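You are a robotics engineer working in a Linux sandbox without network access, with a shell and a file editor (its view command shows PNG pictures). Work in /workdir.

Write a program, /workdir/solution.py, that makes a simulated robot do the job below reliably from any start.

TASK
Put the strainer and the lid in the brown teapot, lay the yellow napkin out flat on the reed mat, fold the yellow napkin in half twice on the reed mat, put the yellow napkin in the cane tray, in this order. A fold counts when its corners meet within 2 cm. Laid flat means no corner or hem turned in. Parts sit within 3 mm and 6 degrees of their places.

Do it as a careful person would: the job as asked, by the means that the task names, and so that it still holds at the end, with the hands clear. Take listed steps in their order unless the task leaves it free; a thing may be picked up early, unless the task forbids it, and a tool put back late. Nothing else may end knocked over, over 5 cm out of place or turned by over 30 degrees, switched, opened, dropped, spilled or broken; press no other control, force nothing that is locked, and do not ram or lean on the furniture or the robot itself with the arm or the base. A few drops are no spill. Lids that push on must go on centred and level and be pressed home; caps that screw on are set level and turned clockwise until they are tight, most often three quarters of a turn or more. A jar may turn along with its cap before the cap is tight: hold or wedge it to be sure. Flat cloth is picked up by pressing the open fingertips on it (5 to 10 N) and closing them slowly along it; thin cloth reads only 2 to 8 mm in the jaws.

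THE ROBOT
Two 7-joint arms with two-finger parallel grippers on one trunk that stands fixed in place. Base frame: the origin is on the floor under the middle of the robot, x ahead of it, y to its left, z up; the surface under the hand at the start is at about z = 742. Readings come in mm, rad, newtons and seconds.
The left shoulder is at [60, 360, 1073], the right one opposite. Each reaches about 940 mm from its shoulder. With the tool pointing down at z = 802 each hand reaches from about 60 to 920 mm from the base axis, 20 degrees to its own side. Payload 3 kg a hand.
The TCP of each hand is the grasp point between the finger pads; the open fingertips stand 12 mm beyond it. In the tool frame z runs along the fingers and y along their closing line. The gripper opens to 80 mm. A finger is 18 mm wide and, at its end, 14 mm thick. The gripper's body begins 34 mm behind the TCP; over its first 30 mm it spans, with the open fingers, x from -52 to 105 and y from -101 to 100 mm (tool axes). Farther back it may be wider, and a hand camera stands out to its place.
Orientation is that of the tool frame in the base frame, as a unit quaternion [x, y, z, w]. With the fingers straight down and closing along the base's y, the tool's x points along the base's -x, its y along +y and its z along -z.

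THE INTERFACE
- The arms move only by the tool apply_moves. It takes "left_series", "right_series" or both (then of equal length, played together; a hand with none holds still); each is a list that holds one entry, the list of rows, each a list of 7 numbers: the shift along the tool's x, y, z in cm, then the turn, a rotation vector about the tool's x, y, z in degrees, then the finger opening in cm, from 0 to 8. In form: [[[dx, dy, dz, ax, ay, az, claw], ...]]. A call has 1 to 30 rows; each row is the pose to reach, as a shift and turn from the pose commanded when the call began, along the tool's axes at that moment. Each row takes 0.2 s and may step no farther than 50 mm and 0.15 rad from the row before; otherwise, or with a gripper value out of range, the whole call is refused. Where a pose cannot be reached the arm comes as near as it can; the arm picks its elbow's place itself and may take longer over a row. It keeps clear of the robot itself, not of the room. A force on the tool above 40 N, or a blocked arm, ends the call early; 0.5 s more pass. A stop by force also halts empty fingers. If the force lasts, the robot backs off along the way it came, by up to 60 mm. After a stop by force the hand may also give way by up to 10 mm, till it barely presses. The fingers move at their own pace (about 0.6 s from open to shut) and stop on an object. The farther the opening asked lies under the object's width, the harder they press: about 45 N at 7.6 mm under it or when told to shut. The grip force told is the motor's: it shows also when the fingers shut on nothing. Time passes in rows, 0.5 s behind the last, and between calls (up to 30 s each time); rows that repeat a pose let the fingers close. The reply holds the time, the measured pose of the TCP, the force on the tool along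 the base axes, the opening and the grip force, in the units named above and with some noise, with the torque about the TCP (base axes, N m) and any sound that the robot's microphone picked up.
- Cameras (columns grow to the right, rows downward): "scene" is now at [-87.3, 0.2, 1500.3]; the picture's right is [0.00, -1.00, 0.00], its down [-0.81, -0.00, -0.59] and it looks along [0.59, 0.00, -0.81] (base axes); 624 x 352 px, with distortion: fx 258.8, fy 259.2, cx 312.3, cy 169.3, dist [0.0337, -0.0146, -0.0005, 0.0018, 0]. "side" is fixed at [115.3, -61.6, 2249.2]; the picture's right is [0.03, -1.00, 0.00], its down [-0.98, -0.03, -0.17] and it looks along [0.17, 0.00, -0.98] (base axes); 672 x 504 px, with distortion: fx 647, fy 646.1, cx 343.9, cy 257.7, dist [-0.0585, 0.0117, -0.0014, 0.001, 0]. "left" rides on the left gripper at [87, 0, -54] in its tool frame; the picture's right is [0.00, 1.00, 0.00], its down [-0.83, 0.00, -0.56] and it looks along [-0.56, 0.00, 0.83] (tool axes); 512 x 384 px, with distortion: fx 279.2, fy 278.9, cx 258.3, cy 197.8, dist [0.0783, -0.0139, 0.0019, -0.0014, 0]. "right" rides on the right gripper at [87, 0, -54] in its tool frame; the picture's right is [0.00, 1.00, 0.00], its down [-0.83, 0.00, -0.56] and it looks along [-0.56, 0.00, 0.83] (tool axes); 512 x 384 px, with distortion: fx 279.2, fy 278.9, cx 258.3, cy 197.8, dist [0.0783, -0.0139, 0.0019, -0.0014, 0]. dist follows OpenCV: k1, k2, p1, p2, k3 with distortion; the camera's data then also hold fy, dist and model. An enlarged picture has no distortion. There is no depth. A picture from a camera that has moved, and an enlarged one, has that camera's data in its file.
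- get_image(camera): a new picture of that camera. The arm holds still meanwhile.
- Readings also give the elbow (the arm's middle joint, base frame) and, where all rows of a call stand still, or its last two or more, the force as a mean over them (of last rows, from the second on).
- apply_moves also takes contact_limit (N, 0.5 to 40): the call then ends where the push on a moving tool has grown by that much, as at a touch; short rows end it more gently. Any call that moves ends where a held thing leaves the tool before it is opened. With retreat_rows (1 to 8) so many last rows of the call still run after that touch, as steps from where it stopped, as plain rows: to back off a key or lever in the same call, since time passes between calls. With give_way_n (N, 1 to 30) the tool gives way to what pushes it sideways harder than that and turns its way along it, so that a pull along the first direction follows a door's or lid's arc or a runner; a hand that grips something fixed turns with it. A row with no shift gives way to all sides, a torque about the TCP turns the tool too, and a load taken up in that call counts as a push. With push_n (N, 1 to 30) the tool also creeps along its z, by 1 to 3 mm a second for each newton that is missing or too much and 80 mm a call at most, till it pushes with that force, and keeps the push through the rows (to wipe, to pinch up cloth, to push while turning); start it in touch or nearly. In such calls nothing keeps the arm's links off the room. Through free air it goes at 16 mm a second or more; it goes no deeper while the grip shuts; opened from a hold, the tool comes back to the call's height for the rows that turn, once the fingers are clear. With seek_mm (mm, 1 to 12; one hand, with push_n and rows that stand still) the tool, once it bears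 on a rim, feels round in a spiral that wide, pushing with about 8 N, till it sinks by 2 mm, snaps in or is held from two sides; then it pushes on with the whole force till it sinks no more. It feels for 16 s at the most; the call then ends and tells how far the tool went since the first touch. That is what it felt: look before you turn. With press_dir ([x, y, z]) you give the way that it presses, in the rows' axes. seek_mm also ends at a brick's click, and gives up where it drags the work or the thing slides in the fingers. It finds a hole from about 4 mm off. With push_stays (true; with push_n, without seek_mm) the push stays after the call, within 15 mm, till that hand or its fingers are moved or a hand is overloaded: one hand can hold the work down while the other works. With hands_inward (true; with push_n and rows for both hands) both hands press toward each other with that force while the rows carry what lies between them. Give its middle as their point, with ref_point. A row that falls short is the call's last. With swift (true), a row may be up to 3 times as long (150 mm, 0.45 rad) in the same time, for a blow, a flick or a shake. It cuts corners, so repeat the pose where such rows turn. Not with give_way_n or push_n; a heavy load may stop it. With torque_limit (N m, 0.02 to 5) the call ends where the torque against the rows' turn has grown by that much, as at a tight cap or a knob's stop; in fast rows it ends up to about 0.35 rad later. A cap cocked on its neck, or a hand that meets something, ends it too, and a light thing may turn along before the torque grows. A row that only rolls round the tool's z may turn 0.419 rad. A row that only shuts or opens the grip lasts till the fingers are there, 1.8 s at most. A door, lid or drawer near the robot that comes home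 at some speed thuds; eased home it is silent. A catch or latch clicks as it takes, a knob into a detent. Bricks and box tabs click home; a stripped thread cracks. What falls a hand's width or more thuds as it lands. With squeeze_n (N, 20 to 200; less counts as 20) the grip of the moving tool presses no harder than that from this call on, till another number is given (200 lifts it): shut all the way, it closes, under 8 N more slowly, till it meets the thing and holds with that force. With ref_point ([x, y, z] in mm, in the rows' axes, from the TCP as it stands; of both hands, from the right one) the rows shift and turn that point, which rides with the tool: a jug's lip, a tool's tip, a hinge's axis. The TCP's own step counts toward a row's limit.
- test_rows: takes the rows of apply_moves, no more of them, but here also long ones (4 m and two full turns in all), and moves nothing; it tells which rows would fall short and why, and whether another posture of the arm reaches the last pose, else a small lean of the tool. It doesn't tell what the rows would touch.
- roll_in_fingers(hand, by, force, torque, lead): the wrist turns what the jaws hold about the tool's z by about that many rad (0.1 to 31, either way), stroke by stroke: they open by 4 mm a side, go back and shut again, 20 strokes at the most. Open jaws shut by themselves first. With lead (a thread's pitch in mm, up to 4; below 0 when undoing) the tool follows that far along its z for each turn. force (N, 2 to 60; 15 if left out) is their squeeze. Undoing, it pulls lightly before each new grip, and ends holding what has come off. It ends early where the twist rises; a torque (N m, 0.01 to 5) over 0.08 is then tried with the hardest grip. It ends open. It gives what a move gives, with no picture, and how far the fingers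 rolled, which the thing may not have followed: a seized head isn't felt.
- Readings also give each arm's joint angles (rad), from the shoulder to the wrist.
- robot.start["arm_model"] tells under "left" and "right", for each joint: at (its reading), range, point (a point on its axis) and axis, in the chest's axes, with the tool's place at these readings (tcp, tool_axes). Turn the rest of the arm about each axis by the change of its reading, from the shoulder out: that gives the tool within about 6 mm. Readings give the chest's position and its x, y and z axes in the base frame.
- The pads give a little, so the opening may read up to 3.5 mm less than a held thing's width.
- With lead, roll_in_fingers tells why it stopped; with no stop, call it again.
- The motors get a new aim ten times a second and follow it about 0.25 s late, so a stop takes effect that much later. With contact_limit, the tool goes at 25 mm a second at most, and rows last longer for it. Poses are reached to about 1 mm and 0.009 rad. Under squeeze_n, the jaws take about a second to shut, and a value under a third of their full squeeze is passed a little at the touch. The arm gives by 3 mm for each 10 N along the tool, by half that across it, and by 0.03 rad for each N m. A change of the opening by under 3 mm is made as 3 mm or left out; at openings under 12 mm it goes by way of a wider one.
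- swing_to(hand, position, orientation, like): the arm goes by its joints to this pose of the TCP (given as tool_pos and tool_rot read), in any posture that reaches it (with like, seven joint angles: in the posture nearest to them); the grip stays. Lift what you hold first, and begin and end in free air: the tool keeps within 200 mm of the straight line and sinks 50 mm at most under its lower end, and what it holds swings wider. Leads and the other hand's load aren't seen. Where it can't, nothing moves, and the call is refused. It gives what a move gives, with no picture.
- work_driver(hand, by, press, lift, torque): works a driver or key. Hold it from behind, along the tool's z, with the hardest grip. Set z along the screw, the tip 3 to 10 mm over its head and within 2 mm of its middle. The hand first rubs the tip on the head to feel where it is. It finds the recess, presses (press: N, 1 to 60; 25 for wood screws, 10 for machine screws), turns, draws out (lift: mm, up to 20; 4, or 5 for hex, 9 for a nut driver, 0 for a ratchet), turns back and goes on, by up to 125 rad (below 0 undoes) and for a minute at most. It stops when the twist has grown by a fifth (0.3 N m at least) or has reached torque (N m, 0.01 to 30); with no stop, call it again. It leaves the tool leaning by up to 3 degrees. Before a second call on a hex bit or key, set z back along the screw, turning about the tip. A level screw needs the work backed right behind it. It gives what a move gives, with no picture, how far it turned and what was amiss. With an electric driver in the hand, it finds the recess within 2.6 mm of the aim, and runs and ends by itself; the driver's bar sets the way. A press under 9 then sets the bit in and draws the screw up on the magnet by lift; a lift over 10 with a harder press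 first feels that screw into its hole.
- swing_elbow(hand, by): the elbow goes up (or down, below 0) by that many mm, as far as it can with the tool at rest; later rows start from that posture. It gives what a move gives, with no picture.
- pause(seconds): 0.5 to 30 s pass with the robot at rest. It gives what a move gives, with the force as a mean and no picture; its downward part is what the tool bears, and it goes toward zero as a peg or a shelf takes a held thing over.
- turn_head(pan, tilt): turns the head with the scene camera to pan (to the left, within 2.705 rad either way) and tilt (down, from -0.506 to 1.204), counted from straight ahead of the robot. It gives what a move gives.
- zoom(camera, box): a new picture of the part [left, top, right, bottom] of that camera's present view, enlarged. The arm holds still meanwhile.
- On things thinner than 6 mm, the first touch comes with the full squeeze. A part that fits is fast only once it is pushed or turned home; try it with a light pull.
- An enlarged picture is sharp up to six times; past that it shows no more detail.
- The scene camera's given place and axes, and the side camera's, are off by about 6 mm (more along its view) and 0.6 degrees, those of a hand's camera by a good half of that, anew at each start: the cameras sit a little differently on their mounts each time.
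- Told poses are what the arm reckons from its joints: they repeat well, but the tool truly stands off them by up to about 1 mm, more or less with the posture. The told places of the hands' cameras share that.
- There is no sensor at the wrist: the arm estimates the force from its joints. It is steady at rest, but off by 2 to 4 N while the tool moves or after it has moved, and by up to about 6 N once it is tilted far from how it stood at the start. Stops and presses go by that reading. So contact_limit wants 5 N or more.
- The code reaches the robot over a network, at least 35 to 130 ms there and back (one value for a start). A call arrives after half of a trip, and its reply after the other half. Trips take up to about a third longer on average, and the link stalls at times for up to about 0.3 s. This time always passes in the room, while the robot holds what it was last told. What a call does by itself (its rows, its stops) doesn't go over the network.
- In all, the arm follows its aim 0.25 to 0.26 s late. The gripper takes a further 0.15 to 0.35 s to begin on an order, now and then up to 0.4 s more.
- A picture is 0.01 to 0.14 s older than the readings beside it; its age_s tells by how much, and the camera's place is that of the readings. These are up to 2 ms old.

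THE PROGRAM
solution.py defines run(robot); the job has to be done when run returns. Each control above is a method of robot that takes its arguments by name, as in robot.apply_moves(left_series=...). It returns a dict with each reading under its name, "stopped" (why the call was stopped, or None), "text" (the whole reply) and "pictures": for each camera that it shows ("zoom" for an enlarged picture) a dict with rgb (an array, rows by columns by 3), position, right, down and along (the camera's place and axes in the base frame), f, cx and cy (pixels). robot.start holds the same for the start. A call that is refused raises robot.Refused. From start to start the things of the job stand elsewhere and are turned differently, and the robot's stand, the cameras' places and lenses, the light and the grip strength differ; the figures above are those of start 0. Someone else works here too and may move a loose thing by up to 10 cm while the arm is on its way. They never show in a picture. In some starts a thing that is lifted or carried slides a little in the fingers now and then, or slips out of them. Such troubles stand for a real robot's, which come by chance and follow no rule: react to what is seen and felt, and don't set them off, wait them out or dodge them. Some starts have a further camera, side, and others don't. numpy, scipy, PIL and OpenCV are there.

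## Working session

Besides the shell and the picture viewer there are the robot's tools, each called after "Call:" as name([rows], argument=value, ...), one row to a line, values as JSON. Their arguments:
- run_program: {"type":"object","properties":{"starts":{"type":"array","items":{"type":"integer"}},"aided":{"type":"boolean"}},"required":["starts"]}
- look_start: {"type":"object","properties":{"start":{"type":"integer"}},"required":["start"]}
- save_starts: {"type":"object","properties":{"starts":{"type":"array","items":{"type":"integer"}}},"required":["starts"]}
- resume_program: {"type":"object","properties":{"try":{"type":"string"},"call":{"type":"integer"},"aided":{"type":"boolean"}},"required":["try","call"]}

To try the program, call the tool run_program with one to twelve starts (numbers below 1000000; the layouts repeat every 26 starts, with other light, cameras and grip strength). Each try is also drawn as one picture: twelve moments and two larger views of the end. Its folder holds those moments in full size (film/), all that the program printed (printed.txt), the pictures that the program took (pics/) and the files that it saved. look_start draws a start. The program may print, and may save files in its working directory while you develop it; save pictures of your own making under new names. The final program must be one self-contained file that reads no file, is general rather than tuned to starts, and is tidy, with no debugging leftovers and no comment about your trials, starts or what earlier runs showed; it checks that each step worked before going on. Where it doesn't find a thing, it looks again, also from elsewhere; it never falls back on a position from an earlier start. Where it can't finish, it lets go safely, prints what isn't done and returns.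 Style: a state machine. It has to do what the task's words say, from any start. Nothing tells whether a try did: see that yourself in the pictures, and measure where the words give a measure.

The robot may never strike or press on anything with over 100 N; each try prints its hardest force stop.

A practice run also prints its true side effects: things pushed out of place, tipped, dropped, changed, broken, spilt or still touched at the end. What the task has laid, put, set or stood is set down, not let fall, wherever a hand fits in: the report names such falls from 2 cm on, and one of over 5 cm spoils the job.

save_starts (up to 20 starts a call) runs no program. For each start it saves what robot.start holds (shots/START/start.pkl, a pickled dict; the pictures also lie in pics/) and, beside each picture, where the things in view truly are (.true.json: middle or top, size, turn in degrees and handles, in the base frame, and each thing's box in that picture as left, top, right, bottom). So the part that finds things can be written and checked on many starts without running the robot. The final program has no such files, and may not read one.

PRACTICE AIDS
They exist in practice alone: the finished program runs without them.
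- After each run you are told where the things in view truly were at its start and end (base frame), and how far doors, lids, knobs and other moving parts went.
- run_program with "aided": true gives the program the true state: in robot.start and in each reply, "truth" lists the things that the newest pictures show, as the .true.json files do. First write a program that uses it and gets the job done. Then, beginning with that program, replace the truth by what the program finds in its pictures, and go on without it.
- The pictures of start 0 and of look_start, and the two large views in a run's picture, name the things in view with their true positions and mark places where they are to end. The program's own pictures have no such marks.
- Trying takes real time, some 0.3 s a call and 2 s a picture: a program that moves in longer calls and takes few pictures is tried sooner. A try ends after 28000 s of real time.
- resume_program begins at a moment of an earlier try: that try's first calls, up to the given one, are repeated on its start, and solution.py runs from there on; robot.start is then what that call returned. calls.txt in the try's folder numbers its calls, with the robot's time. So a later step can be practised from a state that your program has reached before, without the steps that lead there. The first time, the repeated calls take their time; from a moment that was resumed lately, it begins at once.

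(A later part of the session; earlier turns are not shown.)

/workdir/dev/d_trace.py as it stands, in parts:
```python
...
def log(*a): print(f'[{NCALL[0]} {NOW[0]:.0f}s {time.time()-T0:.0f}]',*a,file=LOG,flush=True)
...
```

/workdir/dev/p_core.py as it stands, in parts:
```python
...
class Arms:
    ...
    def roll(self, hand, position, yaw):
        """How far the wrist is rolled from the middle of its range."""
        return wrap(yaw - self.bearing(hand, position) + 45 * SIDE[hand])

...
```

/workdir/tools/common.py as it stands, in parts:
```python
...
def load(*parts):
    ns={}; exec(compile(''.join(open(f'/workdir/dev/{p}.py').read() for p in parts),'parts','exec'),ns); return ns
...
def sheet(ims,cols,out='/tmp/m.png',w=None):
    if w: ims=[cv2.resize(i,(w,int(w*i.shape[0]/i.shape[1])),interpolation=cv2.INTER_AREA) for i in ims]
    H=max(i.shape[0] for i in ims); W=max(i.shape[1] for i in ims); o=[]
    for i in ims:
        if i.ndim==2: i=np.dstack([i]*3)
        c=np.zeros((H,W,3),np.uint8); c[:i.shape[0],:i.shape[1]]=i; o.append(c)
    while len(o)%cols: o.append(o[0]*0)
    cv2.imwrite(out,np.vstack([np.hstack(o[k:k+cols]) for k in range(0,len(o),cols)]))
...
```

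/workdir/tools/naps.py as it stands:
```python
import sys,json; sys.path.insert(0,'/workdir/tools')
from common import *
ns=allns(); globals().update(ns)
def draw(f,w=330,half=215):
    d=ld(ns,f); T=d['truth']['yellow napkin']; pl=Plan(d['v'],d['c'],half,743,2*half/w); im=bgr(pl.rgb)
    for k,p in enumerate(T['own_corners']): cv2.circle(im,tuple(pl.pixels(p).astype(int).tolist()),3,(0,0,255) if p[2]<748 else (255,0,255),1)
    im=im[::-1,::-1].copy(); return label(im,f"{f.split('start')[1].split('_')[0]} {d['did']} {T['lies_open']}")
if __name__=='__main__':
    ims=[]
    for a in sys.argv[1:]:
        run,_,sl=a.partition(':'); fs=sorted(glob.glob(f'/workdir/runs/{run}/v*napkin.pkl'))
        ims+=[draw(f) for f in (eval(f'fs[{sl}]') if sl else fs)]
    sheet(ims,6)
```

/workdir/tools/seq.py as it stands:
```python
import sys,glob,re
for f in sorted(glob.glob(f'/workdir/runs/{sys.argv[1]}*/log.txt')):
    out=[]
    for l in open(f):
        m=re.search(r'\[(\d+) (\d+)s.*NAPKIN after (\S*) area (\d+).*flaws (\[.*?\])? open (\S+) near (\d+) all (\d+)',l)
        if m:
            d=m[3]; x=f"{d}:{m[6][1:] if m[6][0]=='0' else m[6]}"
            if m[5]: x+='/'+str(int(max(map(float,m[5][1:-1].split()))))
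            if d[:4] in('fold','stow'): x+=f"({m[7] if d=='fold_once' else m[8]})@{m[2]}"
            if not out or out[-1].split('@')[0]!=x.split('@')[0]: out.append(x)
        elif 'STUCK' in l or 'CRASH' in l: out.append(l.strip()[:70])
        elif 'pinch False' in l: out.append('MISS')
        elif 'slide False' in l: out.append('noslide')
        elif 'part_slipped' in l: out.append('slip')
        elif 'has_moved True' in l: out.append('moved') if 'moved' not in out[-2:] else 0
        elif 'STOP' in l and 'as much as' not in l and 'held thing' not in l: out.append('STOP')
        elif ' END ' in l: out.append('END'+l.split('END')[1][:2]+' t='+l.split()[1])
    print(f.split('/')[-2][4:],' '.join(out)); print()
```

Call:
run_program(starts=[26,28,30,31,32,34,36,38,39,42,45,46], aided=true)

```text
start 26: the program ran to its end; ended at 646 s after 275 calls; force stops 0; side effects: none; picture: runs/020_start26/film.png
truly, at the start (base frame, mm): teapot strainer middle [595.0, 253.0, 768.0], turned -26.0 degrees; brown teapot lid middle [694.0, 322.0, 756.0], turned -24.0 degrees; yellow napkin middle [403.0, 375.0, 759.0], its own corners [[319.0, 367.0, 741.0], [335.0, 291.0, 741.0], [491.0, 331.0, 741.0], [369.0, 393.0, 760.0]], 21% lying open; reed mat top [465.0, -20.0, 742.0], turned 0.0 degrees; tea tray top [447.0, -370.0, 745.0], turned -90.0 degrees; brown teapot middle [570.0, -370.0, 785.0], turned -90.0 degrees
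truly, at the end (base frame, mm): teapot strainer middle [571.0, -373.0, 808.0], turned -27.0 degrees; brown teapot lid middle [573.0, -373.0, 846.0], turned -24.0 degrees; yellow napkin middle [534.0, 3.0, 748.0], its own corners [[585.0, 82.0, 746.0], [605.0, 54.0, 757.0], [610.0, 73.0, 746.0], [608.0, 65.0, 743.0]], 24% lying open; reed mat top [465.0, -20.0, 742.0], turned 0.0 degrees; tea tray top [447.0, -370.0, 745.0], turned -90.0 degrees; brown teapot middle [570.0, -370.0, 785.0], turned -90.0 degrees; cane tray middle [447.0, -370.0, 751.0], turned -90.0 degrees
steps 3 t 645.9

start 28: the program ran to its end; ended at 648 s after 337 calls; force stops 0; side effects: none; picture: runs/020_start28/film.png
truly, at the start (base frame, mm): teapot strainer middle [825.0, 313.0, 768.0], turned -67.0 degrees; brown teapot lid middle [873.0, 181.0, 756.0], turned 48.0 degrees; yellow napkin middle [636.0, 244.0, 759.0], its own corners [[555.0, 237.0, 741.0], [596.0, 149.0, 741.0], [758.0, 221.0, 741.0], [583.0, 259.0, 760.0]], 23% lying open; reed mat top [715.0, -120.0, 742.0], turned 0.0 degrees; tea tray top [697.0, -470.0, 745.0], turned -90.0 degrees
truly, at the end (base frame, mm): teapot strainer middle [820.0, -473.0, 808.0], turned -64.0 degrees; brown teapot lid middle [819.0, -474.0, 846.0], turned 48.0 degrees; yellow napkin middle [673.0, -98.0, 744.0], its own corners [[824.0, 38.0, 744.0], [558.0, 30.0, 743.0], [523.0, -237.0, 747.0], [785.0, -222.0, 743.0]], 94% lying open; reed mat top [715.0, -120.0, 742.0], turned 0.0 degrees; tea tray top [697.0, -470.0, 745.0], turned -90.0 degrees; cane tray middle [697.0, -470.0, 751.0], turned -90.0 degrees; brown teapot middle [820.0, -470.0, 785.0], turned -90.0 degrees
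steps 2 t 648.1

start 30: the program ran to its end; ended at 644 s after 303 calls; force stops 0; side effects: none; picture: runs/020_start30/film.png
truly, at the start (base frame, mm): teapot strainer middle [833.0, 142.0, 768.0], turned -125.0 degrees; brown teapot lid middle [658.0, 359.0, 756.0], turned 4.0 degrees; yellow napkin middle [462.0, 347.0, 756.0], its own corners [[361.0, 366.0, 741.0], [413.0, 297.0, 741.0], [560.0, 298.0, 741.0], [485.0, 425.0, 747.0]], 27% lying open; reed mat top [515.0, -20.0, 742.0], turned 0.0 degrees; tea tray top [497.0, -370.0, 745.0], turned -90.0 degrees; brown teapot middle [620.0, -370.0, 785.0], turned -90.0 degrees
truly, at the end (base frame, mm): teapot strainer middle [622.0, -372.0, 808.0], turned -124.0 degrees; brown teapot lid middle [623.0, -372.0, 846.0], turned 4.0 degrees; yellow napkin middle [554.0, -1.0, 744.0], its own corners [[703.0, 143.0, 743.0], [416.0, 146.0, 743.0], [404.0, -144.0, 752.0], [695.0, -143.0, 746.0]], 95% lying open; reed mat top [515.0, -20.0, 742.0], turned 0.0 degrees; tea tray top [497.0, -370.0, 745.0], turned -90.0 degrees; brown teapot middle [620.0, -370.0, 785.0], turned -90.0 degrees; cane tray middle [497.0, -370.0, 751.0], turned -90.0 degrees
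steps 2 t 643.8

start 31: the program ran to its end; ended at 649 s after 289 calls; force stops 0; side effects: none; picture: runs/020_start31/film.png
truly, at the start (base frame, mm): teapot strainer middle [739.0, 324.0, 768.0], turned 4.0 degrees; brown teapot lid middle [672.0, 449.0, 756.0], turned 21.0 degrees; yellow napkin middle [452.0, 451.0, 761.0], its own corners [[372.0, 447.0, 749.0], [439.0, 372.0, 741.0], [556.0, 428.0, 741.0], [403.0, 488.0, 764.0]], 21% lying open; reed mat top [515.0, 80.0, 742.0], turned 0.0 degrees; tea tray top [497.0, -270.0, 745.0], turned -90.0 degrees; brown teapot middle [620.0, -270.0, 785.0], turned -90.0 degrees; cane tray middle [497.0, -270.0, 751.0], turned -90.0 degrees
truly, at the end (base frame, mm): teapot strainer middle [620.0, -273.0, 808.0], turned 12.0 degrees; brown teapot lid middle [620.0, -273.0, 846.0], turned 21.0 degrees; yellow napkin middle [552.0, 47.0, 748.0], its own corners [[644.0, 85.0, 750.0], [636.0, 98.0, 750.0], [623.0, 110.0, 743.0], [637.0, 82.0, 743.0]], 26% lying open; reed mat top [515.0, 80.0, 742.0], turned 0.0 degrees; tea tray top [497.0, -270.0, 745.0], turned -90.0 degrees; brown teapot middle [620.0, -270.0, 785.0], turned -90.0 degrees; cane tray middle [497.0, -270.0, 751.0], turned -90.0 degrees
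steps 4 t 648.9

start 32: the program ran to its end; ended at 79 s after 50 calls; force stops 0; side effects: none; picture: runs/020_start32/film.png
truly, at the start (base frame, mm): teapot strainer middle [755.0, 181.0, 768.0], turned -62.0 degrees; brown teapot lid middle [745.0, 355.0, 756.0], turned 121.0 degrees; yellow napkin middle [556.0, 238.0, 755.0], its own corners [[466.0, 248.0, 747.0], [525.0, 180.0, 742.0], [628.0, 165.0, 747.0], [524.0, 273.0, 757.0]], 25% lying open; reed mat top [615.0, -120.0, 742.0], turned 0.0 degrees; tea tray top [597.0, -470.0, 745.0], turned -90.0 degrees; cane tray middle [597.0, -470.0, 751.0], turned -90.0 degrees; brown teapot middle [720.0, -470.0, 785.0], turned -90.0 degrees
truly, at the end (base frame, mm): teapot strainer middle [666.0, -412.0, 773.0], turned 39.0 degrees; brown teapot lid middle [745.0, 355.0, 756.0], turned 121.0 degrees; yellow napkin middle [556.0, 238.0, 755.0], its own corners [[466.0, 248.0, 747.0], [525.0, 180.0, 742.0], [628.0, 165.0, 747.0], [524.0, 273.0, 757.0]], 25% lying open; reed mat top [615.0, -120.0, 742.0], turned 0.0 degrees; tea tray top [597.0, -470.0, 745.0], turned -90.0 degrees; brown teapot middle [720.0, -470.0, 785.0], turned -90.0 degrees; cane tray middle [597.0, -470.0, 751.0], turned -90.0 degrees
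Stuck the strainer was not found standing on the table
steps 0 t 78.7

start 34: the program ran to its end; ended at 645 s after 319 calls; force stops 0; side effects: none; picture: runs/020_start34/film.png
truly, at the start (base frame, mm): teapot strainer middle [732.0, 92.0, 768.0], turned 63.0 degrees; brown teapot lid middle [740.0, 213.0, 756.0], turned 169.0 degrees; yellow napkin middle [536.0, 123.0, 760.0], its own corners [[453.0, 118.0, 746.0], [526.0, 56.0, 741.0], [651.0, 123.0, 741.0], [497.0, 148.0, 768.0]], 21% lying open; reed mat top [615.0, -220.0, 742.0], turned 0.0 degrees; tea tray top [597.0, -570.0, 745.0], turned -90.0 degrees
truly, at the end (base frame, mm): teapot strainer middle [720.0, -573.0, 808.0], turned 60.0 degrees; brown teapot lid middle [720.0, -573.0, 846.0], turned 169.0 degrees; yellow napkin middle [425.0, -396.0, 745.0], its own corners [[362.0, -487.0, 730.0], [357.0, -444.0, 731.0], [356.0, -443.0, 731.0], [345.0, -437.0, 710.0]], 26% lying open; reed mat top [615.0, -220.0, 742.0], turned 0.0 degrees; tea tray top [597.0, -570.0, 745.0], turned -90.0 degrees; brown teapot middle [720.0, -570.0, 785.0], turned -90.0 degrees; cane tray middle [597.0, -570.0, 751.0], turned -90.0 degrees
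steps 2 t 645.4

start 36: the program ran to its end; ended at 648 s after 312 calls; force stops 0; side effects: none; picture: runs/020_start36/film.png
truly, at the start (base frame, mm): teapot strainer middle [781.0, 136.0, 768.0], turned -49.0 degrees; brown teapot lid middle [664.0, 358.0, 756.0], turned -110.0 degrees; yellow napkin middle [449.0, 343.0, 753.0], its own corners [[361.0, 374.0, 741.0], [368.0, 289.0, 741.0], [568.0, 335.0, 741.0], [421.0, 388.0, 777.0]], 29% lying open; reed mat top [515.0, 30.0, 742.0], turned 0.0 degrees; tea tray top [497.0, -320.0, 745.0], turned -90.0 degrees; brown teapot middle [620.0, -320.0, 785.0], turned -90.0 degrees; cane tray middle [497.0, -320.0, 751.0], turned -90.0 degrees
truly, at the end (base frame, mm): teapot strainer middle [619.0, -322.0, 808.0], turned -48.0 degrees; brown teapot lid middle [619.0, -322.0, 846.0], turned -111.0 degrees; yellow napkin middle [539.0, 195.0, 753.0], its own corners [[577.0, 102.0, 752.0], [584.0, 87.0, 760.0], [630.0, 327.0, 747.0], [552.0, 205.0, 743.0]], 36% lying open; reed mat top [515.0, 30.0, 742.0], turned 0.0 degrees; tea tray top [497.0, -320.0, 745.0], turned -90.0 degrees; brown teapot middle [620.0, -320.0, 785.0], turned -90.0 degrees; cane tray middle [497.0, -320.0, 751.0], turned -90.0 degrees
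steps 2 t 647.5

start 38: the program ran to its end; ended at 645 s after 317 calls; force stops 0; side effects: none; picture: runs/020_start38/film.png
truly, at the start (base frame, mm): teapot strainer middle [683.0, 409.0, 768.0], turned 153.0 degrees; brown teapot lid middle [635.0, 519.0, 756.0], turned 27.0 degrees; yellow napkin middle [462.0, 452.0, 760.0], its own corners [[375.0, 452.0, 741.0], [428.0, 376.0, 741.0], [565.0, 411.0, 745.0], [427.0, 477.0, 774.0]], 20% lying open; reed mat top [565.0, 80.0, 742.0], turned 0.0 degrees; tea tray top [547.0, -270.0, 745.0], turned -90.0 degrees; brown teapot middle [670.0, -270.0, 785.0], turned -90.0 degrees; cane tray middle [547.0, -270.0, 751.0], turned -90.0 degrees
truly, at the end (base frame, mm): teapot strainer middle [670.0, -272.0, 808.0], turned 151.0 degrees; brown teapot lid middle [670.0, -272.0, 846.0], turned 28.0 degrees; yellow napkin middle [555.0, 86.0, 744.0], its own corners [[744.0, 158.0, 750.0], [483.0, 274.0, 744.0], [360.0, 21.0, 746.0], [614.0, -91.0, 744.0]], 93% lying open; reed mat top [565.0, 80.0, 742.0], turned 0.0 degrees; tea tray top [547.0, -270.0, 745.0], turned -90.0 degrees; brown teapot middle [670.0, -270.0, 785.0], turned -90.0 degrees; cane tray middle [547.0, -270.0, 751.0], turned -90.0 degrees
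steps 2 t 644.5

start 39: the program ran to its end; ended at 195 s after 141 calls; force stops 0; side effects: none; picture: runs/020_start39/film.png
truly, at the start (base frame, mm): teapot strainer middle [784.0, 21.0, 768.0], turned 58.0 degrees; brown teapot lid middle [871.0, 86.0, 756.0], turned -89.0 degrees; yellow napkin middle [630.0, 91.0, 761.0], its own corners [[549.0, 79.0, 744.0], [629.0, 21.0, 741.0], [742.0, 91.0, 741.0], [584.0, 123.0, 755.0]], 21% lying open; reed mat top [665.0, -270.0, 742.0], turned 0.0 degrees; tea tray top [647.0, -620.0, 745.0], turned -90.0 degrees
truly, at the end (base frame, mm): teapot strainer middle [769.0, -623.0, 808.0], turned 57.0 degrees; brown teapot lid middle [938.0, 124.0, 756.0], turned -87.0 degrees; yellow napkin middle [630.0, 91.0, 761.0], its own corners [[549.0, 79.0, 744.0], [629.0, 21.0, 741.0], [742.0, 91.0, 741.0], [584.0, 123.0, 755.0]], 21% lying open; reed mat top [665.0, -270.0, 742.0], turned 0.0 degrees; tea tray top [647.0, -620.0, 745.0], turned -90.0 degrees; cane tray middle [647.0, -620.0, 751.0], turned -90.0 degrees; brown teapot middle [770.0, -620.0, 785.0], turned -90.0 degrees; small oil dish middle [712.0, 800.0, 751.0], turned -90.0 degrees
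Stuck gripping the lid did not work
steps 1 t 194.6

start 42: the program ran to its end; ended at 645 s after 273 calls; force stops 0; side effects: none; picture: runs/020_start42/film.png
truly, at the start (base frame, mm): teapot strainer middle [662.0, 177.0, 768.0], turned 173.0 degrees; brown teapot lid middle [601.0, 382.0, 756.0], turned 26.0 degrees; yellow napkin middle [404.0, 242.0, 757.0], its own corners [[313.0, 250.0, 741.0], [328.0, 173.0, 741.0], [507.0, 198.0, 741.0], [406.0, 322.0, 762.0]], 24% lying open; reed mat top [465.0, -70.0, 742.0], turned 0.0 degrees; tea tray top [447.0, -420.0, 745.0], turned -90.0 degrees
truly, at the end (base frame, mm): teapot strainer middle [570.0, -423.0, 808.0], turned 173.0 degrees; brown teapot lid middle [570.0, -424.0, 846.0], turned 26.0 degrees; yellow napkin middle [517.0, -21.0, 744.0], its own corners [[344.0, -138.0, 743.0], [626.0, -184.0, 756.0], [675.0, 98.0, 755.0], [406.0, 134.0, 743.0]], 95% lying open; reed mat top [465.0, -70.0, 742.0], turned 0.0 degrees; tea tray top [447.0, -420.0, 745.0], turned -90.0 degrees; brown teapot middle [570.0, -421.0, 785.0], turned -90.0 degrees; cane tray middle [447.0, -420.0, 751.0], turned -90.0 degrees
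steps 2 t 644.8

start 45: the program ran to its end; ended at 653 s after 288 calls; force stops 0; side effects: none; picture: runs/020_start45/film.png
truly, at the start (base frame, mm): teapot strainer middle [642.0, 240.0, 768.0], turned 169.0 degrees; brown teapot lid middle [660.0, 365.0, 756.0], turned 9.0 degrees; yellow napkin middle [391.0, 274.0, 759.0], its own corners [[310.0, 309.0, 741.0], [348.0, 226.0, 741.0], [507.0, 197.0, 741.0], [362.0, 329.0, 777.0]], 27% lying open; reed mat top [465.0, -70.0, 742.0], turned 0.0 degrees; tea tray top [447.0, -420.0, 745.0], turned -90.0 degrees; brown teapot middle [570.0, -420.0, 785.0], turned -90.0 degrees
truly, at the end (base frame, mm): teapot strainer middle [571.0, -422.0, 808.0], turned 170.0 degrees; brown teapot lid middle [570.0, -422.0, 846.0], turned 9.0 degrees; yellow napkin middle [539.0, 153.0, 746.0], its own corners [[506.0, 221.0, 743.0], [511.0, 234.0, 745.0], [485.0, 236.0, 755.0], [510.0, 223.0, 741.0]], 26% lying open; reed mat top [465.0, -70.0, 742.0], turned 0.0 degrees; tea tray top [447.0, -420.0, 745.0], turned -90.0 degrees; brown teapot middle [571.0, -420.0, 785.0], turned -90.0 degrees; cane tray middle [447.0, -420.0, 751.0], turned -90.0 degrees
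steps 2 t 653.0

start 46: the program ran to its end; ended at 481 s after 228 calls; force stops 0; side effects: none; picture: runs/020_start46/film.png
truly, at the start (base frame, mm): teapot strainer middle [611.0, 85.0, 768.0], turned 77.0 degrees; brown teapot lid middle [685.0, 240.0, 756.0], turned 33.0 degrees; yellow napkin middle [364.0, 175.0, 760.0], its own corners [[280.0, 174.0, 741.0], [346.0, 110.0, 741.0], [493.0, 150.0, 748.0], [318.0, 192.0, 772.0]], 26% lying open; reed mat top [465.0, -170.0, 742.0], turned 0.0 degrees; tea tray top [447.0, -520.0, 745.0], turned -90.0 degrees; brown teapot middle [570.0, -520.0, 785.0], turned -90.0 degrees; cane tray middle [447.0, -520.0, 751.0], turned -90.0 degrees
truly, at the end (base frame, mm): teapot strainer middle [569.0, -522.0, 808.0], turned 75.0 degrees; brown teapot lid middle [568.0, -523.0, 846.0], turned 32.0 degrees; yellow napkin middle [303.0, -123.0, 732.0], its own corners [[435.0, -268.0, 743.0], [437.0, 19.0, 743.0], [223.0, 10.0, 669.0], [224.0, -260.0, 659.0]], 74% lying open; reed mat top [465.0, -170.0, 742.0], turned 0.0 degrees; tea tray top [447.0, -520.0, 745.0], turned -90.0 degrees; brown teapot middle [570.0, -520.0, 785.0], turned -90.0 degrees; cane tray middle [447.0, -520.0, 751.0], turned -90.0 degrees
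Traceback (most recent call last):
  File "solution.py", line 1559, in drive
    state=state(); prev=n
  File "solution.py", line 1231, in comb
    self.arms.travel({h: To(self.arms.raised(h, SAFE_HEIGHT)) for h in HANDS})
    ~~~~~~~~~~~~~~~~^^^^^^^^^^^^^^^^^^^^^^^^^^^^^^^^^^^^^^^^^^^^^^^^^^^^^^^^^^
  File "solution.py", line 226, in travel
    self.swing(hand, *goals[hand][:2])
    ~~~~~~~~~~^^^^^^^^^^^^^^^^^^^^^^^^
  File "solution.py", line 202, in swing
    orientation=Rotation.from_matrix(rotation).as_quat().tolist(), **options)
                ~~~~~~~~~~~~~~~~~~~~^^^^^^^^^^
  File "scipy/spatial/transform/_rotation.pyx", line 1128, in scipy.spatial.transform._rotation.Rotation.from_matrix
ValueError: Expected `matrix` to have shape (3, 3) or (N, 3, 3), got ()

steps 2 t 480.5
```

```bash
cd /workdir; sed -i "s/        elif 'has_moved True'.*/        elif ' DONE ' in l: out.append('DONE')/" tools/seq.py; python3 tools/seq.py 020
```

```text
start26 :.21 drag:.17 drag:.32 lay:.36 lay:.78/63 lay:.88/60 comb0:.94/20 comb4:.94/15 iron4:.94/0 fold_once:.5(44)@382 lay:.47 lay:.52 lay:.9/41 comb6:.94/28 iron6:.88/8 comb0:.92/5 comb4:.93/2 iron4:.94/2 iron5:.91/2 fold_once:.48(18)@609 END 3 t=646s

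start28 :.23 drag:.35 lay:.35 MISS lay:.38 lay:.47 lay:.91/30 noslide turn_round:.91/36 comb0:.94/25 noslide turn_round:.94/22 comb0:.96/16 iron0:.97/0 fold_once:.51(32)@340 lay:.46 lay:.49 lay:.51 drag:.58 lay:.8/65 STOP MISS lay:.8/65 lay:.94/47 noslide turn_round:.74/78 lay:.94/49 comb6:.95/38 iron6:.97/35 comb6:.95/31 iron6:.96/31 MISS END 2 t=648s

start30 :.27 drag:.4 lay:.78/70 lay:.97/12 comb0:.96/10 iron0:.97/12 comb0:.97/11 iron0:.96/17 lay:.95/13 comb0:.96/12 iron0:.95/17 comb0:.96/13 iron0:.95/17 lay:.96/12 comb0:.96/11 iron0:.95/16 comb0:.96/12 iron0:.95/19 lay:.95/13 comb0:.95/12 iron0:.94/19 comb0:.95/13 iron0:.94/15 lay:.95/13 comb0:.96/12 iron0:.94/20 END 2 t=644s

start31 :.21 drag:.29 lay:.48 lay:.73/82 lay:.9/39 comb6:.96/16 comb4:.96/16 iron4:.96/15 comb4:.96/15 iron4:.96/15 lay:.93/15 comb0:.95/15 comb4:.94/15 iron4:.95/15 comb4:.95/15 iron4:.95/15 lay:.97/15 comb4:.96/16 iron4:.93/0 fold_once:.49(23)@528 fold_again:.24(35)@565 stow:.25(34)@586 END 4 t=649s

start32 slip [49 76s 134] STUCK the strainer was not found standing on the table END 0 t=79s

start34 :.21 drag:.35 lay:.46 lay:.91/25 noslide turn_round:.93/26 comb0:.97/0 fold_once:.52(35)@263 fold_again:.29(54)@300 MISS drag:.3 MISS drag:.3 MISS drag:.3 MISS drag:.29 MISS drag:.3 MISS drag:.3 MISS drag:.3 MISS drag:.3 MISS drag:.3 MISS drag:.3 MISS drag:.3 MISS drag:.3 MISS drag:.3 MISS drag:.3 MISS drag:.3 MISS drag:.29 MISS drag:.26 END 2 t=645s

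start36 :.29 drag:.28 drag:.36 lay:.69 lay:.7/53 lay:.95/24 comb6:.96/24 iron6:.96/0 fold_once:.49(18)@330 fold_again:.19(23)@363 drag:.19 drag:.33 drag:.17 drag:.3 lay:.32 lay:.35 lay:.38 lay:.39 lay:.36 lay:.42 END 2 t=648s

start38 slip slip :.2 drag:.37 lay:.35 drag:.3 lay:.43 lay:.85/55 comb2:.91/50 iron2:.91/50 comb2:.94/16 comb4:.93/16 iron4:.95/0 fold_once:.48(31)@399 drag:.42 lay:.63 lay:.81/57 comb2:.86/30 iron2:.86/30 comb2:.86/37 comb6:.88/47 iron6:.83/38 iron2:.83/38 lay:.92/31 comb2:.92/31 iron2:.92/31 comb2:.93/30 END 2 t=644s

start39 [139 186s 319] STUCK gripping the lid did not work END 1 t=195s

start42 :.24 drag:.39 lay:.66 lay:.92/34 comb2:.95/34 iron2:.95/29 comb6:.96/29 centre:.96/27 centre:.95/29 centre:.96/30 centre:.96/27 centre:.96/26 centre:.96/27 centre:.95/27 centre:.95/28 END 2 t=645s

start45 :.27 drag:.35 lay:.72/80 lay:.63 lay:.96/24 comb6:.98/1 comb2:.97/0 fold_once:.5(9)@291 fold_again:.25(25)@330 stow:.26(24)@349 stow:.26(23)@371 drag:.43 lay:.55 lay:.92/32 comb0:.96/28 comb4:.96/27 iron4:.92/16 comb4:.94/19 iron0:.95/16 iron4:.95/0 fold_once:.5(25)@588 fold_again:.27(27)@629 END 2 t=653s

start46 :.26 drag:.45 lay:.87/51 comb2:.95/2 iron2:.91/3 comb4:.94/1 iron4:.94/0 centre:.95/0 fold_once:.5(5)@278 fold_again:.26(20)@322 stow:.26(21)@344 stow:.25(55)@372 DONE stow:.25(55)@374 drag:.25 drag:.44 lay:.92/39 [224 472s 1666] CRASH Traceback (most recent call last): END 2 t=480s
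```

```bash
cd /workdir; cat > tools/folds.py <<'E'
import sys; sys.path.insert(0,'/workdir/tools')
from naps import *
ims=[]; n=int(sys.argv[2]); W=int(sys.argv[3])
for run in sorted(sum((glob.glob(f'/workdir/runs/{a}*') for a in sys.argv[1].split(',')),[])):
    fs=sorted(glob.glob(run+'/v*napkin.pkl')); did=[pickle.load(open(f,'rb'))['did'] for f in fs]
    for k in range(1,len(fs)):
        if did[k]=='fold_once' and did[k-1]!='fold_once':
            row=[draw(fs[k-1],W,185),draw(fs[k],W,185)]+[draw(fs[j],W,115) for j in range(k+1,min(k-1+n,len(fs))) if did[j] in('fold_again','stow') and did[j-1] in('fold_once','fold_again') and did[j]!=did[j-1]]
            ims+=(row+[row[0]*0]*n)[:n]
sheet(ims,int(sys.argv[4]))
E
python3 tools/folds.py 020 3 330 6; grep -h -A9 "STATE fold_once" runs/020*/log.txt | grep "lift\|moved\|fold " | cut -c1-150
```

```text
[162 335s 1071]    moved {'push_n': 5} L[524.  125.  755.6] F[-0.9 -3.2  4.5] o1.9 R[ 505.8 -116.9  755.6] F[ 0.3 -0.1  5.3] o7.6
[163 337s 1079]    lift True [(1.9, 37.8), (7.6, 32.7)] open 0.84 near 256 all 390 [[389, -145, 743], [393, 145, 745], [649, 146, 743], [635, -145, 74
[166 351s 1124]    moved {'push_n': 5} L[522.  124.8 755.5] F[ 0.  -1.3  4.8] o1.9 R[ 506.1 -116.2  756. ] F[2.4 0.5 5.1] o7.3
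[167 354s 1132]    lift True [(1.9, 38.3), (6.2, 12.5)] open 0.84 near 252 all 389 [[387, -145, 743], [394, 144, 745], [646, 145, 743], [636, -145, 74
[170 363s 1161]    moved {'push_n': 5} L[523.  124.3 755.8] F[-1.5 -4.2  4.7] o1.6 R[ 505.2 -116.6  755.9] F[ 1.9 -0.8  4.9] o1.9
[171 366s 1169]    lift True [(1.6, 37.8), (1.9, 38.3)] open 0.84 near 261 all 391 [[388, -147, 743], [386, 140, 745], [647, 146, 743], [632, -144, 74
[174 377s 1229]    fold True [508.3   5.6] [ 0.6 -0.8]
[261 590s 2048]    moved {'push_n': 5} L[519.8 131.3 755.7] F[-3.8 -0.9  7.2] o1.9 R[ 515.8 -107.6  755.6] F[-0.3 -0.9  6.3] o1.9
[262 592s 2059]    lift True [(1.9, 38.1), (1.9, 38.3)] open 0.77 near 249 all 379 [[398, -141, 743], [404, 144, 750], [653, 139, 743], [625, -142, 74
[265 603s 2122]    fold True [508.3   5.6] [ 0.6 -0.8]
[270 627s 2242]    moved {'push_n': 14} L[461.2  45.8 758.1] F[ 0.5 -7.   7.4] o6.5 R[528.4 -39.1 757.9] F[-0.4 -0.9 16.5] o2.7
[271 630s 2279]    lift True [(3.0, 38.1), (2.7, 38.2)] open 0.37 near 23 all 216 [[371, 9, 743], [548, 105, 755], [541, 123, 743], [368, -7, 749]]
[274 642s 2374]    fold True [534.3   8.8] [-1.  0.]
[161 322s 1017]    moved {'push_n': 5} L[662.2  52.3 755.4] F[-1.2  1.7  4.9] o1.9 R[ 667.1 -195.   755.5] F[-2.6  1.4  5.1] o1.9
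[162 325s 1026]    lift True [(1.9, 23.9), (1.9, 23.9)] open 0.85 near 257 all 395 [[777, 91, 743], [536, 68, 743], [540, -225, 750], [796, -206, 746]
[165 335s 1078]    fold True [671.1 -58.4] [ 0.6 -0.8]
[234 508s 1577]    moved {'push_n': 5} L[568.5 201.4 756.1] F[ 0.7 -1.1  4.4] o2.0 R[560.9 -38.3 757.3] F[-1.2  0.4  5.1] o5.9
[235 510s 1588]    lift True [(2.0, 33.2), (2.0, 33.2)] open 0.81 near 259 all 383 [[696, 222, 743], [437, 218, 744], [450, -72, 747], [675, -61, 743]
[238 522s 1657]    fold True [560.5  60.7] [ 0.6 -0.8]
[243 545s 1743]    moved {'push_n': 14} L[520.1 109.6 758.5] F[-1.5  3.  16.3] o2.8 R[583.7  20.4 758.1] F[ 0.7  0.3 12. ] o4.5
[244 547s 1762]    lift True [(2.8, 32.9), (2.5, 33.4)] open 0.38 near 22 all 232 [[606, 183, 749], [595, 183, 745], [418, 47, 756], [439, 41, 755]]
[247 559s 1857]    fold True [516.5  58.3] [-1.  0.]
[127 244s 683]    moved {'push_n': 5} L[555.6 -52.  755.8] F[-0.7  1.   3.7] o1.7 R[ 580.1 -291.3  755.6] F[-2.4  1.6  4.9] o1.9
[128 246s 693]    lift True [(1.7, 39.9), (1.9, 39.8)] open 0.86 near 257 all 390 [[411, -46, 743], [454, -330, 743], [709, -297, 746], [663, -8, 743]
[131 257s 742]    fold True [ 571.9 -158.3] [0.6 0.8]
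[136 282s 818]    moved {'push_n': 14} L[ 599.  -120.4  758.2] F[-2.2 -0.5 13.5] o2.9 R[ 529.  -220.1  757.8] F[ 0.9  1.4 13.8] o6.1
[137 284s 827]    lift True [(2.7, 17.9), (2.7, 39.6)] open 0.41 near 52 all 241 [[429, -173, 743], [611, -282, 743], [600, -281, 743], [432, -121, 74
[140 293s 868]    fold False [ 718.  -150.1] [0.6 0.8]
[162 298s 954]    moved {'push_n': 5} L[581.6 147.6 755.6] F[ 0.7 -2.2  5. ] o2.0 R[559.4 -93.2 755.7] F[-0.8 -1.2  6. ] o9.5
[163 300s 962]    lift True [(2.0, 22.2), (8.8, 17.7)] open 0.83 near 243 all 377 [[699, 166, 744], [457, 183, 753], [442, -105, 755], [675, -125, 745
[166 311s 1001]    moved {'push_n': 5} L[580.4 148.7 755.5] F[-0.4 -0.4  5.1] o1.9 R[558.1 -92.5 755.6] F[-1.2 -0.3  6.5] o2.0
[167 313s 1009]    lift True [(1.9, 22.1), (2.0, 21.6)] open 0.84 near 247 all 380 [[707, 169, 743], [463, 186, 753], [440, -101, 755], [686, -117, 74
[170 324s 1058]    fold True [559.2  12.8] [ 0.6 -0.8]
[175 346s 1120]    moved {'push_n': 14} L[523.5  71.8 758.1] F[-0.7 -0.7 13.6] o8.2 R[587.  -18.2 757.9] F[-0.9  1.  13.6] o7.3
[203 380s 969]    moved {'push_n': 5} L[563.7 201.  755.6] F[-1.8  0.7  6.3] o2.3 R[560.  -37.7 755.9] F[ 2.2 -0.4  3.3] o2.1
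[204 382s 977]    lift True [(2.1, 26.0), (2.1, 25.9)] open 0.8 near 241 all 375 [[450, -66, 764], [690, -52, 743], [678, 231, 744], [454, 212, 766]]
[207 393s 1024]    fold True [609.5  61.7] [ 0.6 -0.8]
[140 272s 773]    moved {'push_n': 5} L[514.  100.4 755.4] F[0.2 1.2 4.7] o1.6 R[ 517.  -139.6  755.5] F[-1.8  0.6  5.8] o1.6
[141 274s 782]    lift True [(1.6, 34.3), (1.6, 34.1)] open 0.87 near 258 all 391 [[643, 131, 743], [385, 121, 743], [390, -167, 743], [648, -157, 743
[144 285s 829]    fold True [508.3  -7.9] [ 0.6 -0.8]
[149 306s 881]    moved {'push_n': 14} L[470.6  46.  758.2] F[ 1.1  0.1 15.7] o2.4 R[533.9 -43.4 757.8] F[-3.2  0.2 15.5] o3.2
[150 308s 890]    lift True [(2.4, 33.3), (2.8, 34.0)] open 0.39 near 8 all 240 [[570, 114, 743], [562, 113, 743], [372, -19, 743], [372, -21, 743]]
[153 325s 963]    fold True [534.3   0.1] [-1.  0.]
[259 568s 1653]    moved {'push_n': 5} L[510.3 100.  755.5] F[0.3 0.7 7.9] o2.0 R[ 520.3 -142.3  755.6] F[-1.   0.1  4.2] o2.0
[260 570s 1663]    lift True [(2.0, 33.8), (2.0, 33.8)] open 0.83 near 256 all 387 [[651, -158, 743], [637, 133, 743], [382, 107, 743], [414, -183, 74
[263 583s 1734]    fold True [508.3  -7.9] [ 0.6 -0.8]
[268 608s 1865]    moved {'push_n': 14} L[467.4  42.5 758.2] F[-1.   3.  19.4] o7.2 R[529.6 -47.6 758. ] F[-0.8  1.9 11.4] o2.8
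[269 611s 1881]    lift True [(3.2, 34.2), (2.8, 31.4)] open 0.39 near 17 all 228 [[367, -7, 743], [552, 120, 752], [537, 119, 744], [372, -20, 748]]
[272 623s 1977]    fold True [534.3   0.1] [-1.  0.]
[140 259s 753]    moved {'push_n': 5} L[490.5  -3.7 755.2] F[-0.4  0.6  4.6] o1.8 R[ 533.6 -238.5  755.7] F[1.7 1.  5.3] o1.8
[141 261s 764]    lift True [(1.8, 38.3), (1.8, 38.1)] open 0.87 near 259 all 390 [[410, -284, 743], [664, -235, 743], [611, 50, 743], [358, 0, 743]]
[144 272s 819]    fold True [ 508.7 -145.1] [-0.6 -0.8]
[149 296s 900]    moved {'push_n': 14} L[539.4 -86.6 758. ] F[ 0.4 -1.6 13.9] o7.3 R[ 473.8 -175.3  758. ] F[-0.9 -1.5 13.9] o5.7
[151 302s 932]    lift True [(3.1, 38.9), (2.6, 39.2)] open 0.37 near 7 all 217 [[641, -126, 743], [640, -120, 743], [458, -16, 744], [452, -20, 743]]
[154 313s 1010]    fold True [464.7 -99.9] [-1.  0.]
```

View /tmp/m.png

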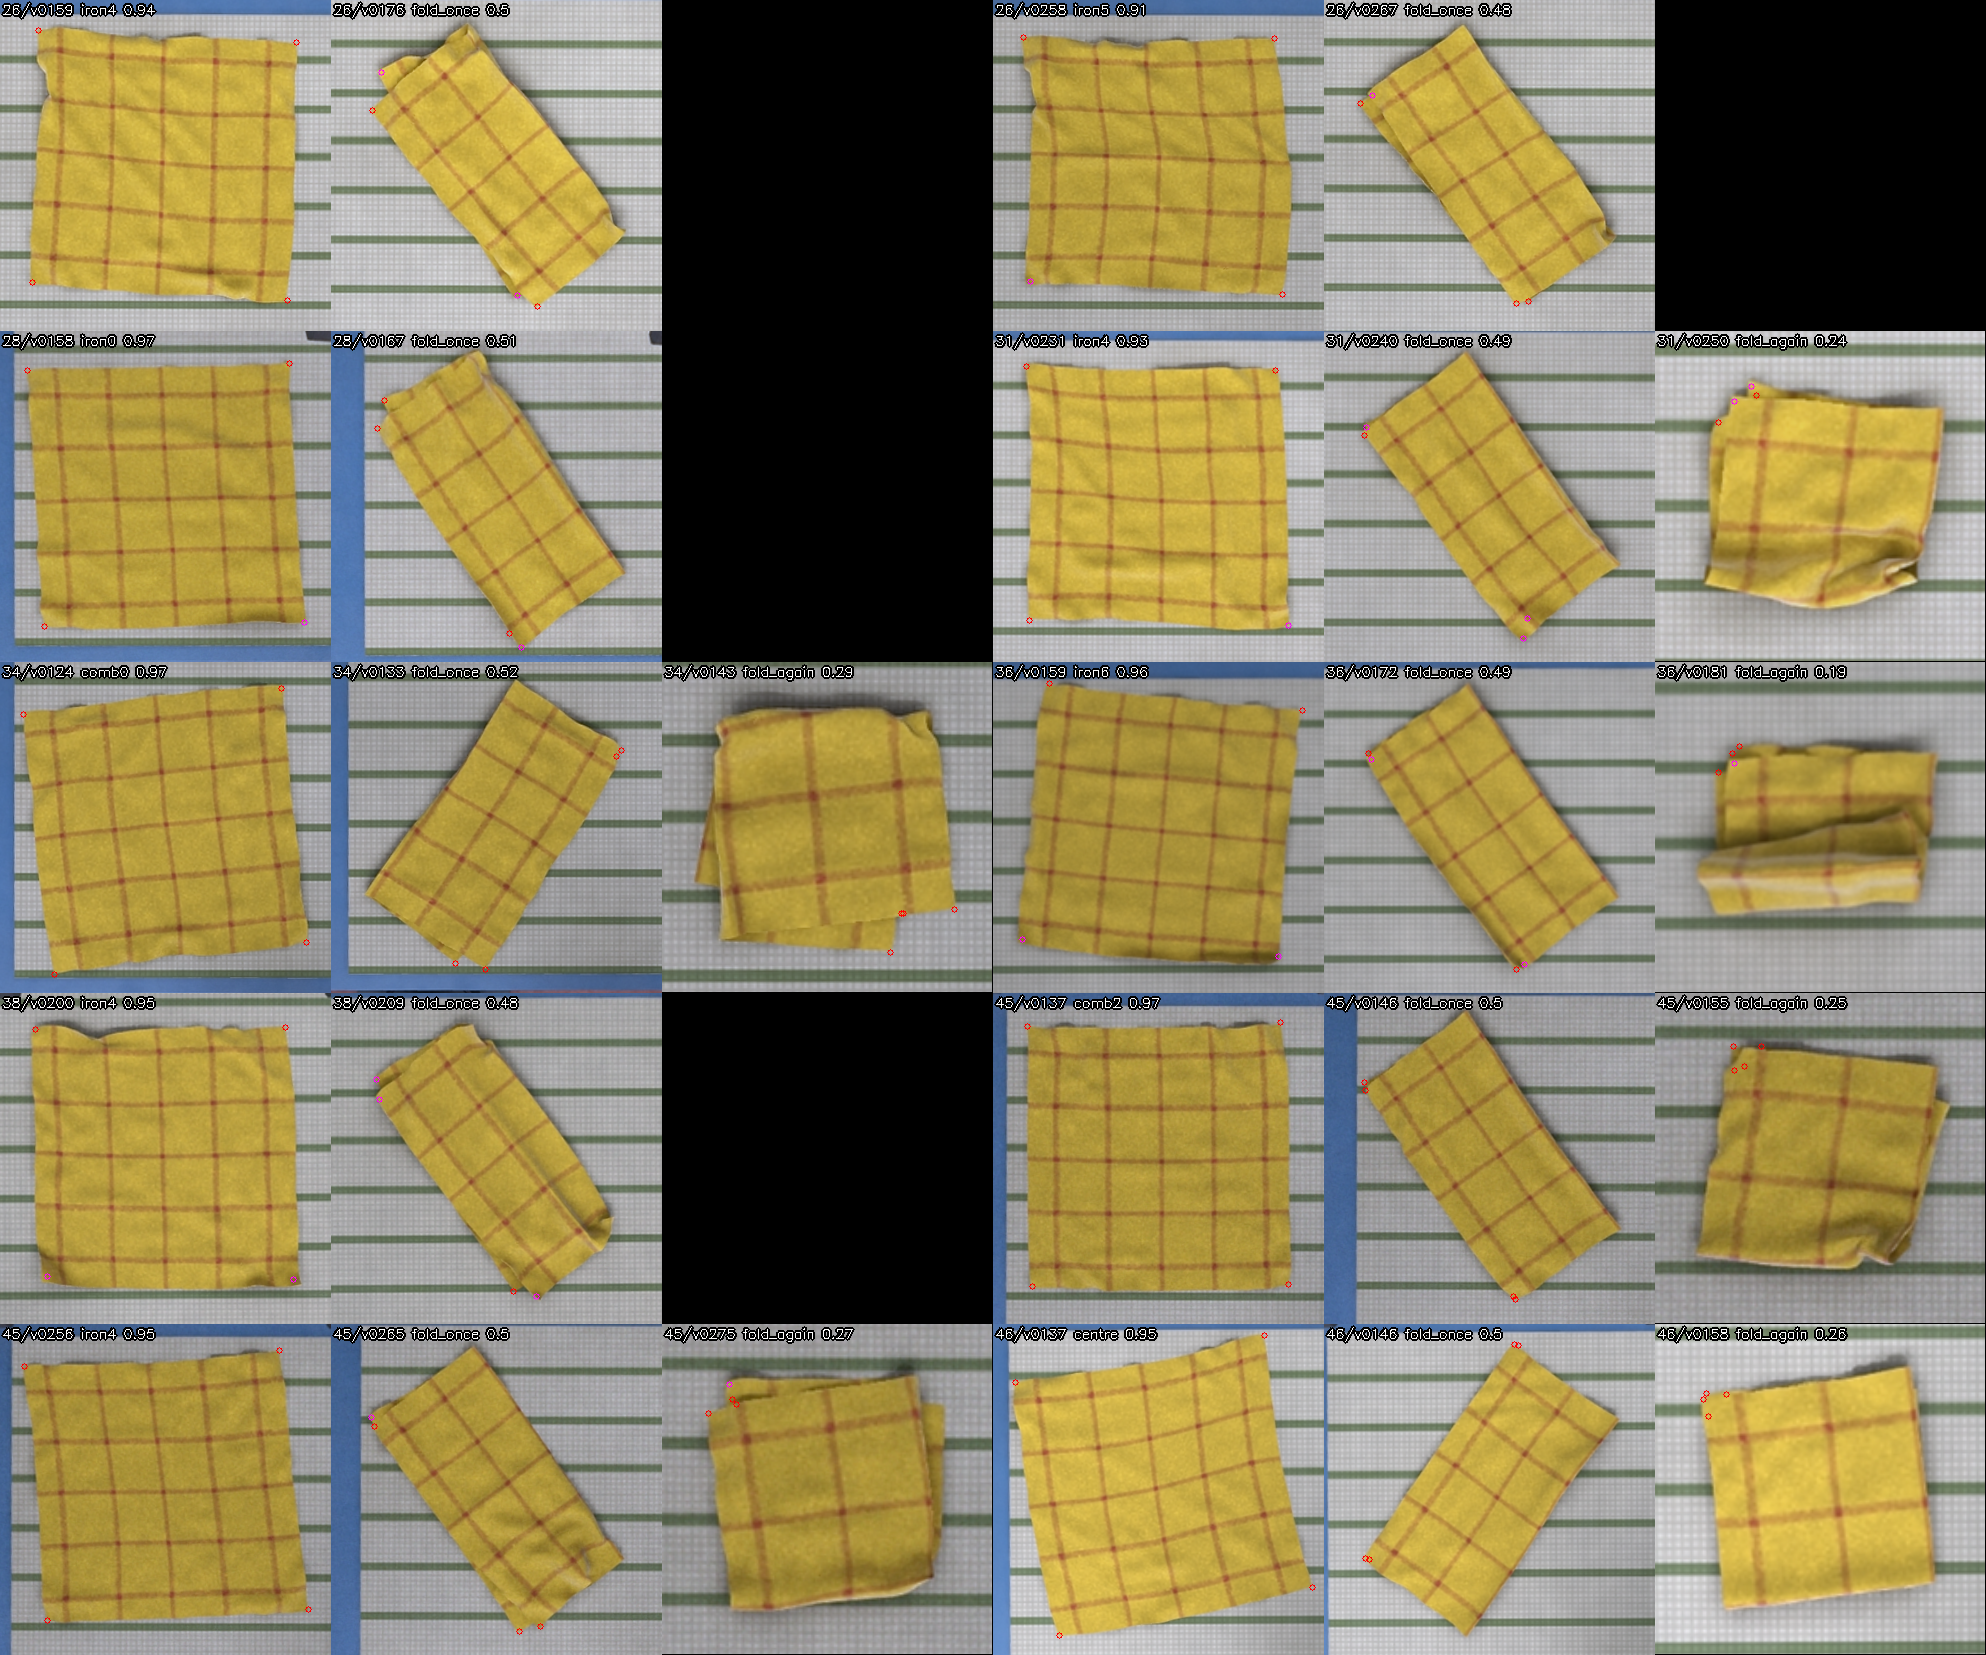

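```bash
cd /workdir; cat > /tmp/f2.py <<'E'
import re,glob,json,numpy as np,sys
np.set_printoptions(precision=0,suppress=True,linewidth=200)
for f in sorted(sum((glob.glob(f'/workdir/runs/{a}*/log.txt') for a in sys.argv[1:]),[])):
    prev=None
    for l in open(f):
        m=re.search(r'NAPKIN after (\S*) .*open (\S+) near (\d+) all \d+ (\[\[.*\]\])',l)
        if not m: continue
        C=np.array(json.loads(m[4]),float)[:,:2]
        if m[1]=='fold_once' and prev is not None and prev[0]>.8:
            P=prev[1]; mid=P.mean(0); o=np.argsort(np.arctan2(*(P-mid).T[::-1])); P=P[o]; C=C[o]  # NR, FR, FL, NL
            r,l_=(P[0]+P[1])/2,(P[2]+P[3])/2; u=(l_-r)/np.linalg.norm(l_-r); v=np.array([u[1],-u[0]])
            pred=[((P[a]-P[b])@u,(P[a]-r)@v+(P[b]-r)@v) for a,b in((1,0),(2,3))]
            U=(C[2]+C[3]-C[0]-C[1]); U/=np.linalg.norm(U); V=np.array([U[1],-U[0]])
            act=[((C[a]-C[b])@U,(C[a]-C[b])@V) for a,b in((1,0),(2,3))]
            print(f.split('/')[-2],'far-near sideways pred R,L',np.array(pred)[:,0],'actual',np.array(act)[:,0],' lengthwise actual',np.array(act)[:,1],'sides',np.linalg.norm(P-np.roll(P,-1,0),axis=1))
        prev=(float(m[2]),C)
E
python3 /tmp/f2.py 018 020
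```

```text
018_start1 far-near sideways pred R,L [-13. -12.] actual [-7. -6.]  lengthwise actual [ 6. -0.] sides [286. 292. 285. 291.]
018_start11 far-near sideways pred R,L [-12.  -6.] actual [ 1. 11.]  lengthwise actual [-28.   5.] sides [279. 290. 290. 284.]
018_start14 far-near sideways pred R,L [-7.  3.] actual [-3.  5.]  lengthwise actual [1. 9.] sides [293. 295. 289. 285.]
018_start2 far-near sideways pred R,L [  3. -14.] actual [ 2. -5.]  lengthwise actual [-17.  14.] sides [291. 279. 275. 295.]
018_start25 far-near sideways pred R,L [1. 7.] actual [-1.  5.]  lengthwise actual [ 1. -9.] sides [288. 297. 289. 291.]
018_start7 far-near sideways pred R,L [10.  5.] actual [15. 17.]  lengthwise actual [-23.   4.] sides [291. 290. 286. 295.]
018_start9 far-near sideways pred R,L [15. 12.] actual [1. 5.]  lengthwise actual [ 1. -8.] sides [294. 287. 291. 290.]
020_start26 far-near sideways pred R,L [ 7. 11.] actual [23. 28.]  lengthwise actual [-12.  33.] sides [289. 290. 283. 287.]
020_start26 far-near sideways pred R,L [17. 16.] actual [-6.  1.]  lengthwise actual [ 12. -16.] sides [286. 282. 274. 283.]
020_start28 far-near sideways pred R,L [11. 13.] actual [20. 23.]  lengthwise actual [-3. 22.] sides [290. 294. 287. 292.]
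020_start31 far-near sideways pred R,L [20.  7.] actual [14.  5.]  lengthwise actual [18.  7.] sides [286. 279. 285. 291.]
020_start34 far-near sideways pred R,L [-4.  1.] actual [ 9. 14.]  lengthwise actual [ 0. 32.] sides [286. 290. 294. 285.]
020_start36 far-near sideways pred R,L [-2. -5.] actual [1. 7.]  lengthwise actual [-10.   2.] sides [276. 285. 289. 288.]
020_start38 far-near sideways pred R,L [11. 15.] actual [20. 20.]  lengthwise actual [-18.  11.] sides [283. 280. 277. 276.]
020_start45 far-near sideways pred R,L [5. 2.] actual [4. 8.]  lengthwise actual [1. 4.] sides [293. 284. 292. 287.]
020_start45 far-near sideways pred R,L [18. 11.] actual [10. 10.]  lengthwise actual [-23.   4.] sides [293. 287. 286. 293.]
020_start46 far-near sideways pred R,L [ 0. -5.] actual [2. 2.]  lengthwise actual [5. 5.] sides [288. 284. 288. 289.]
```

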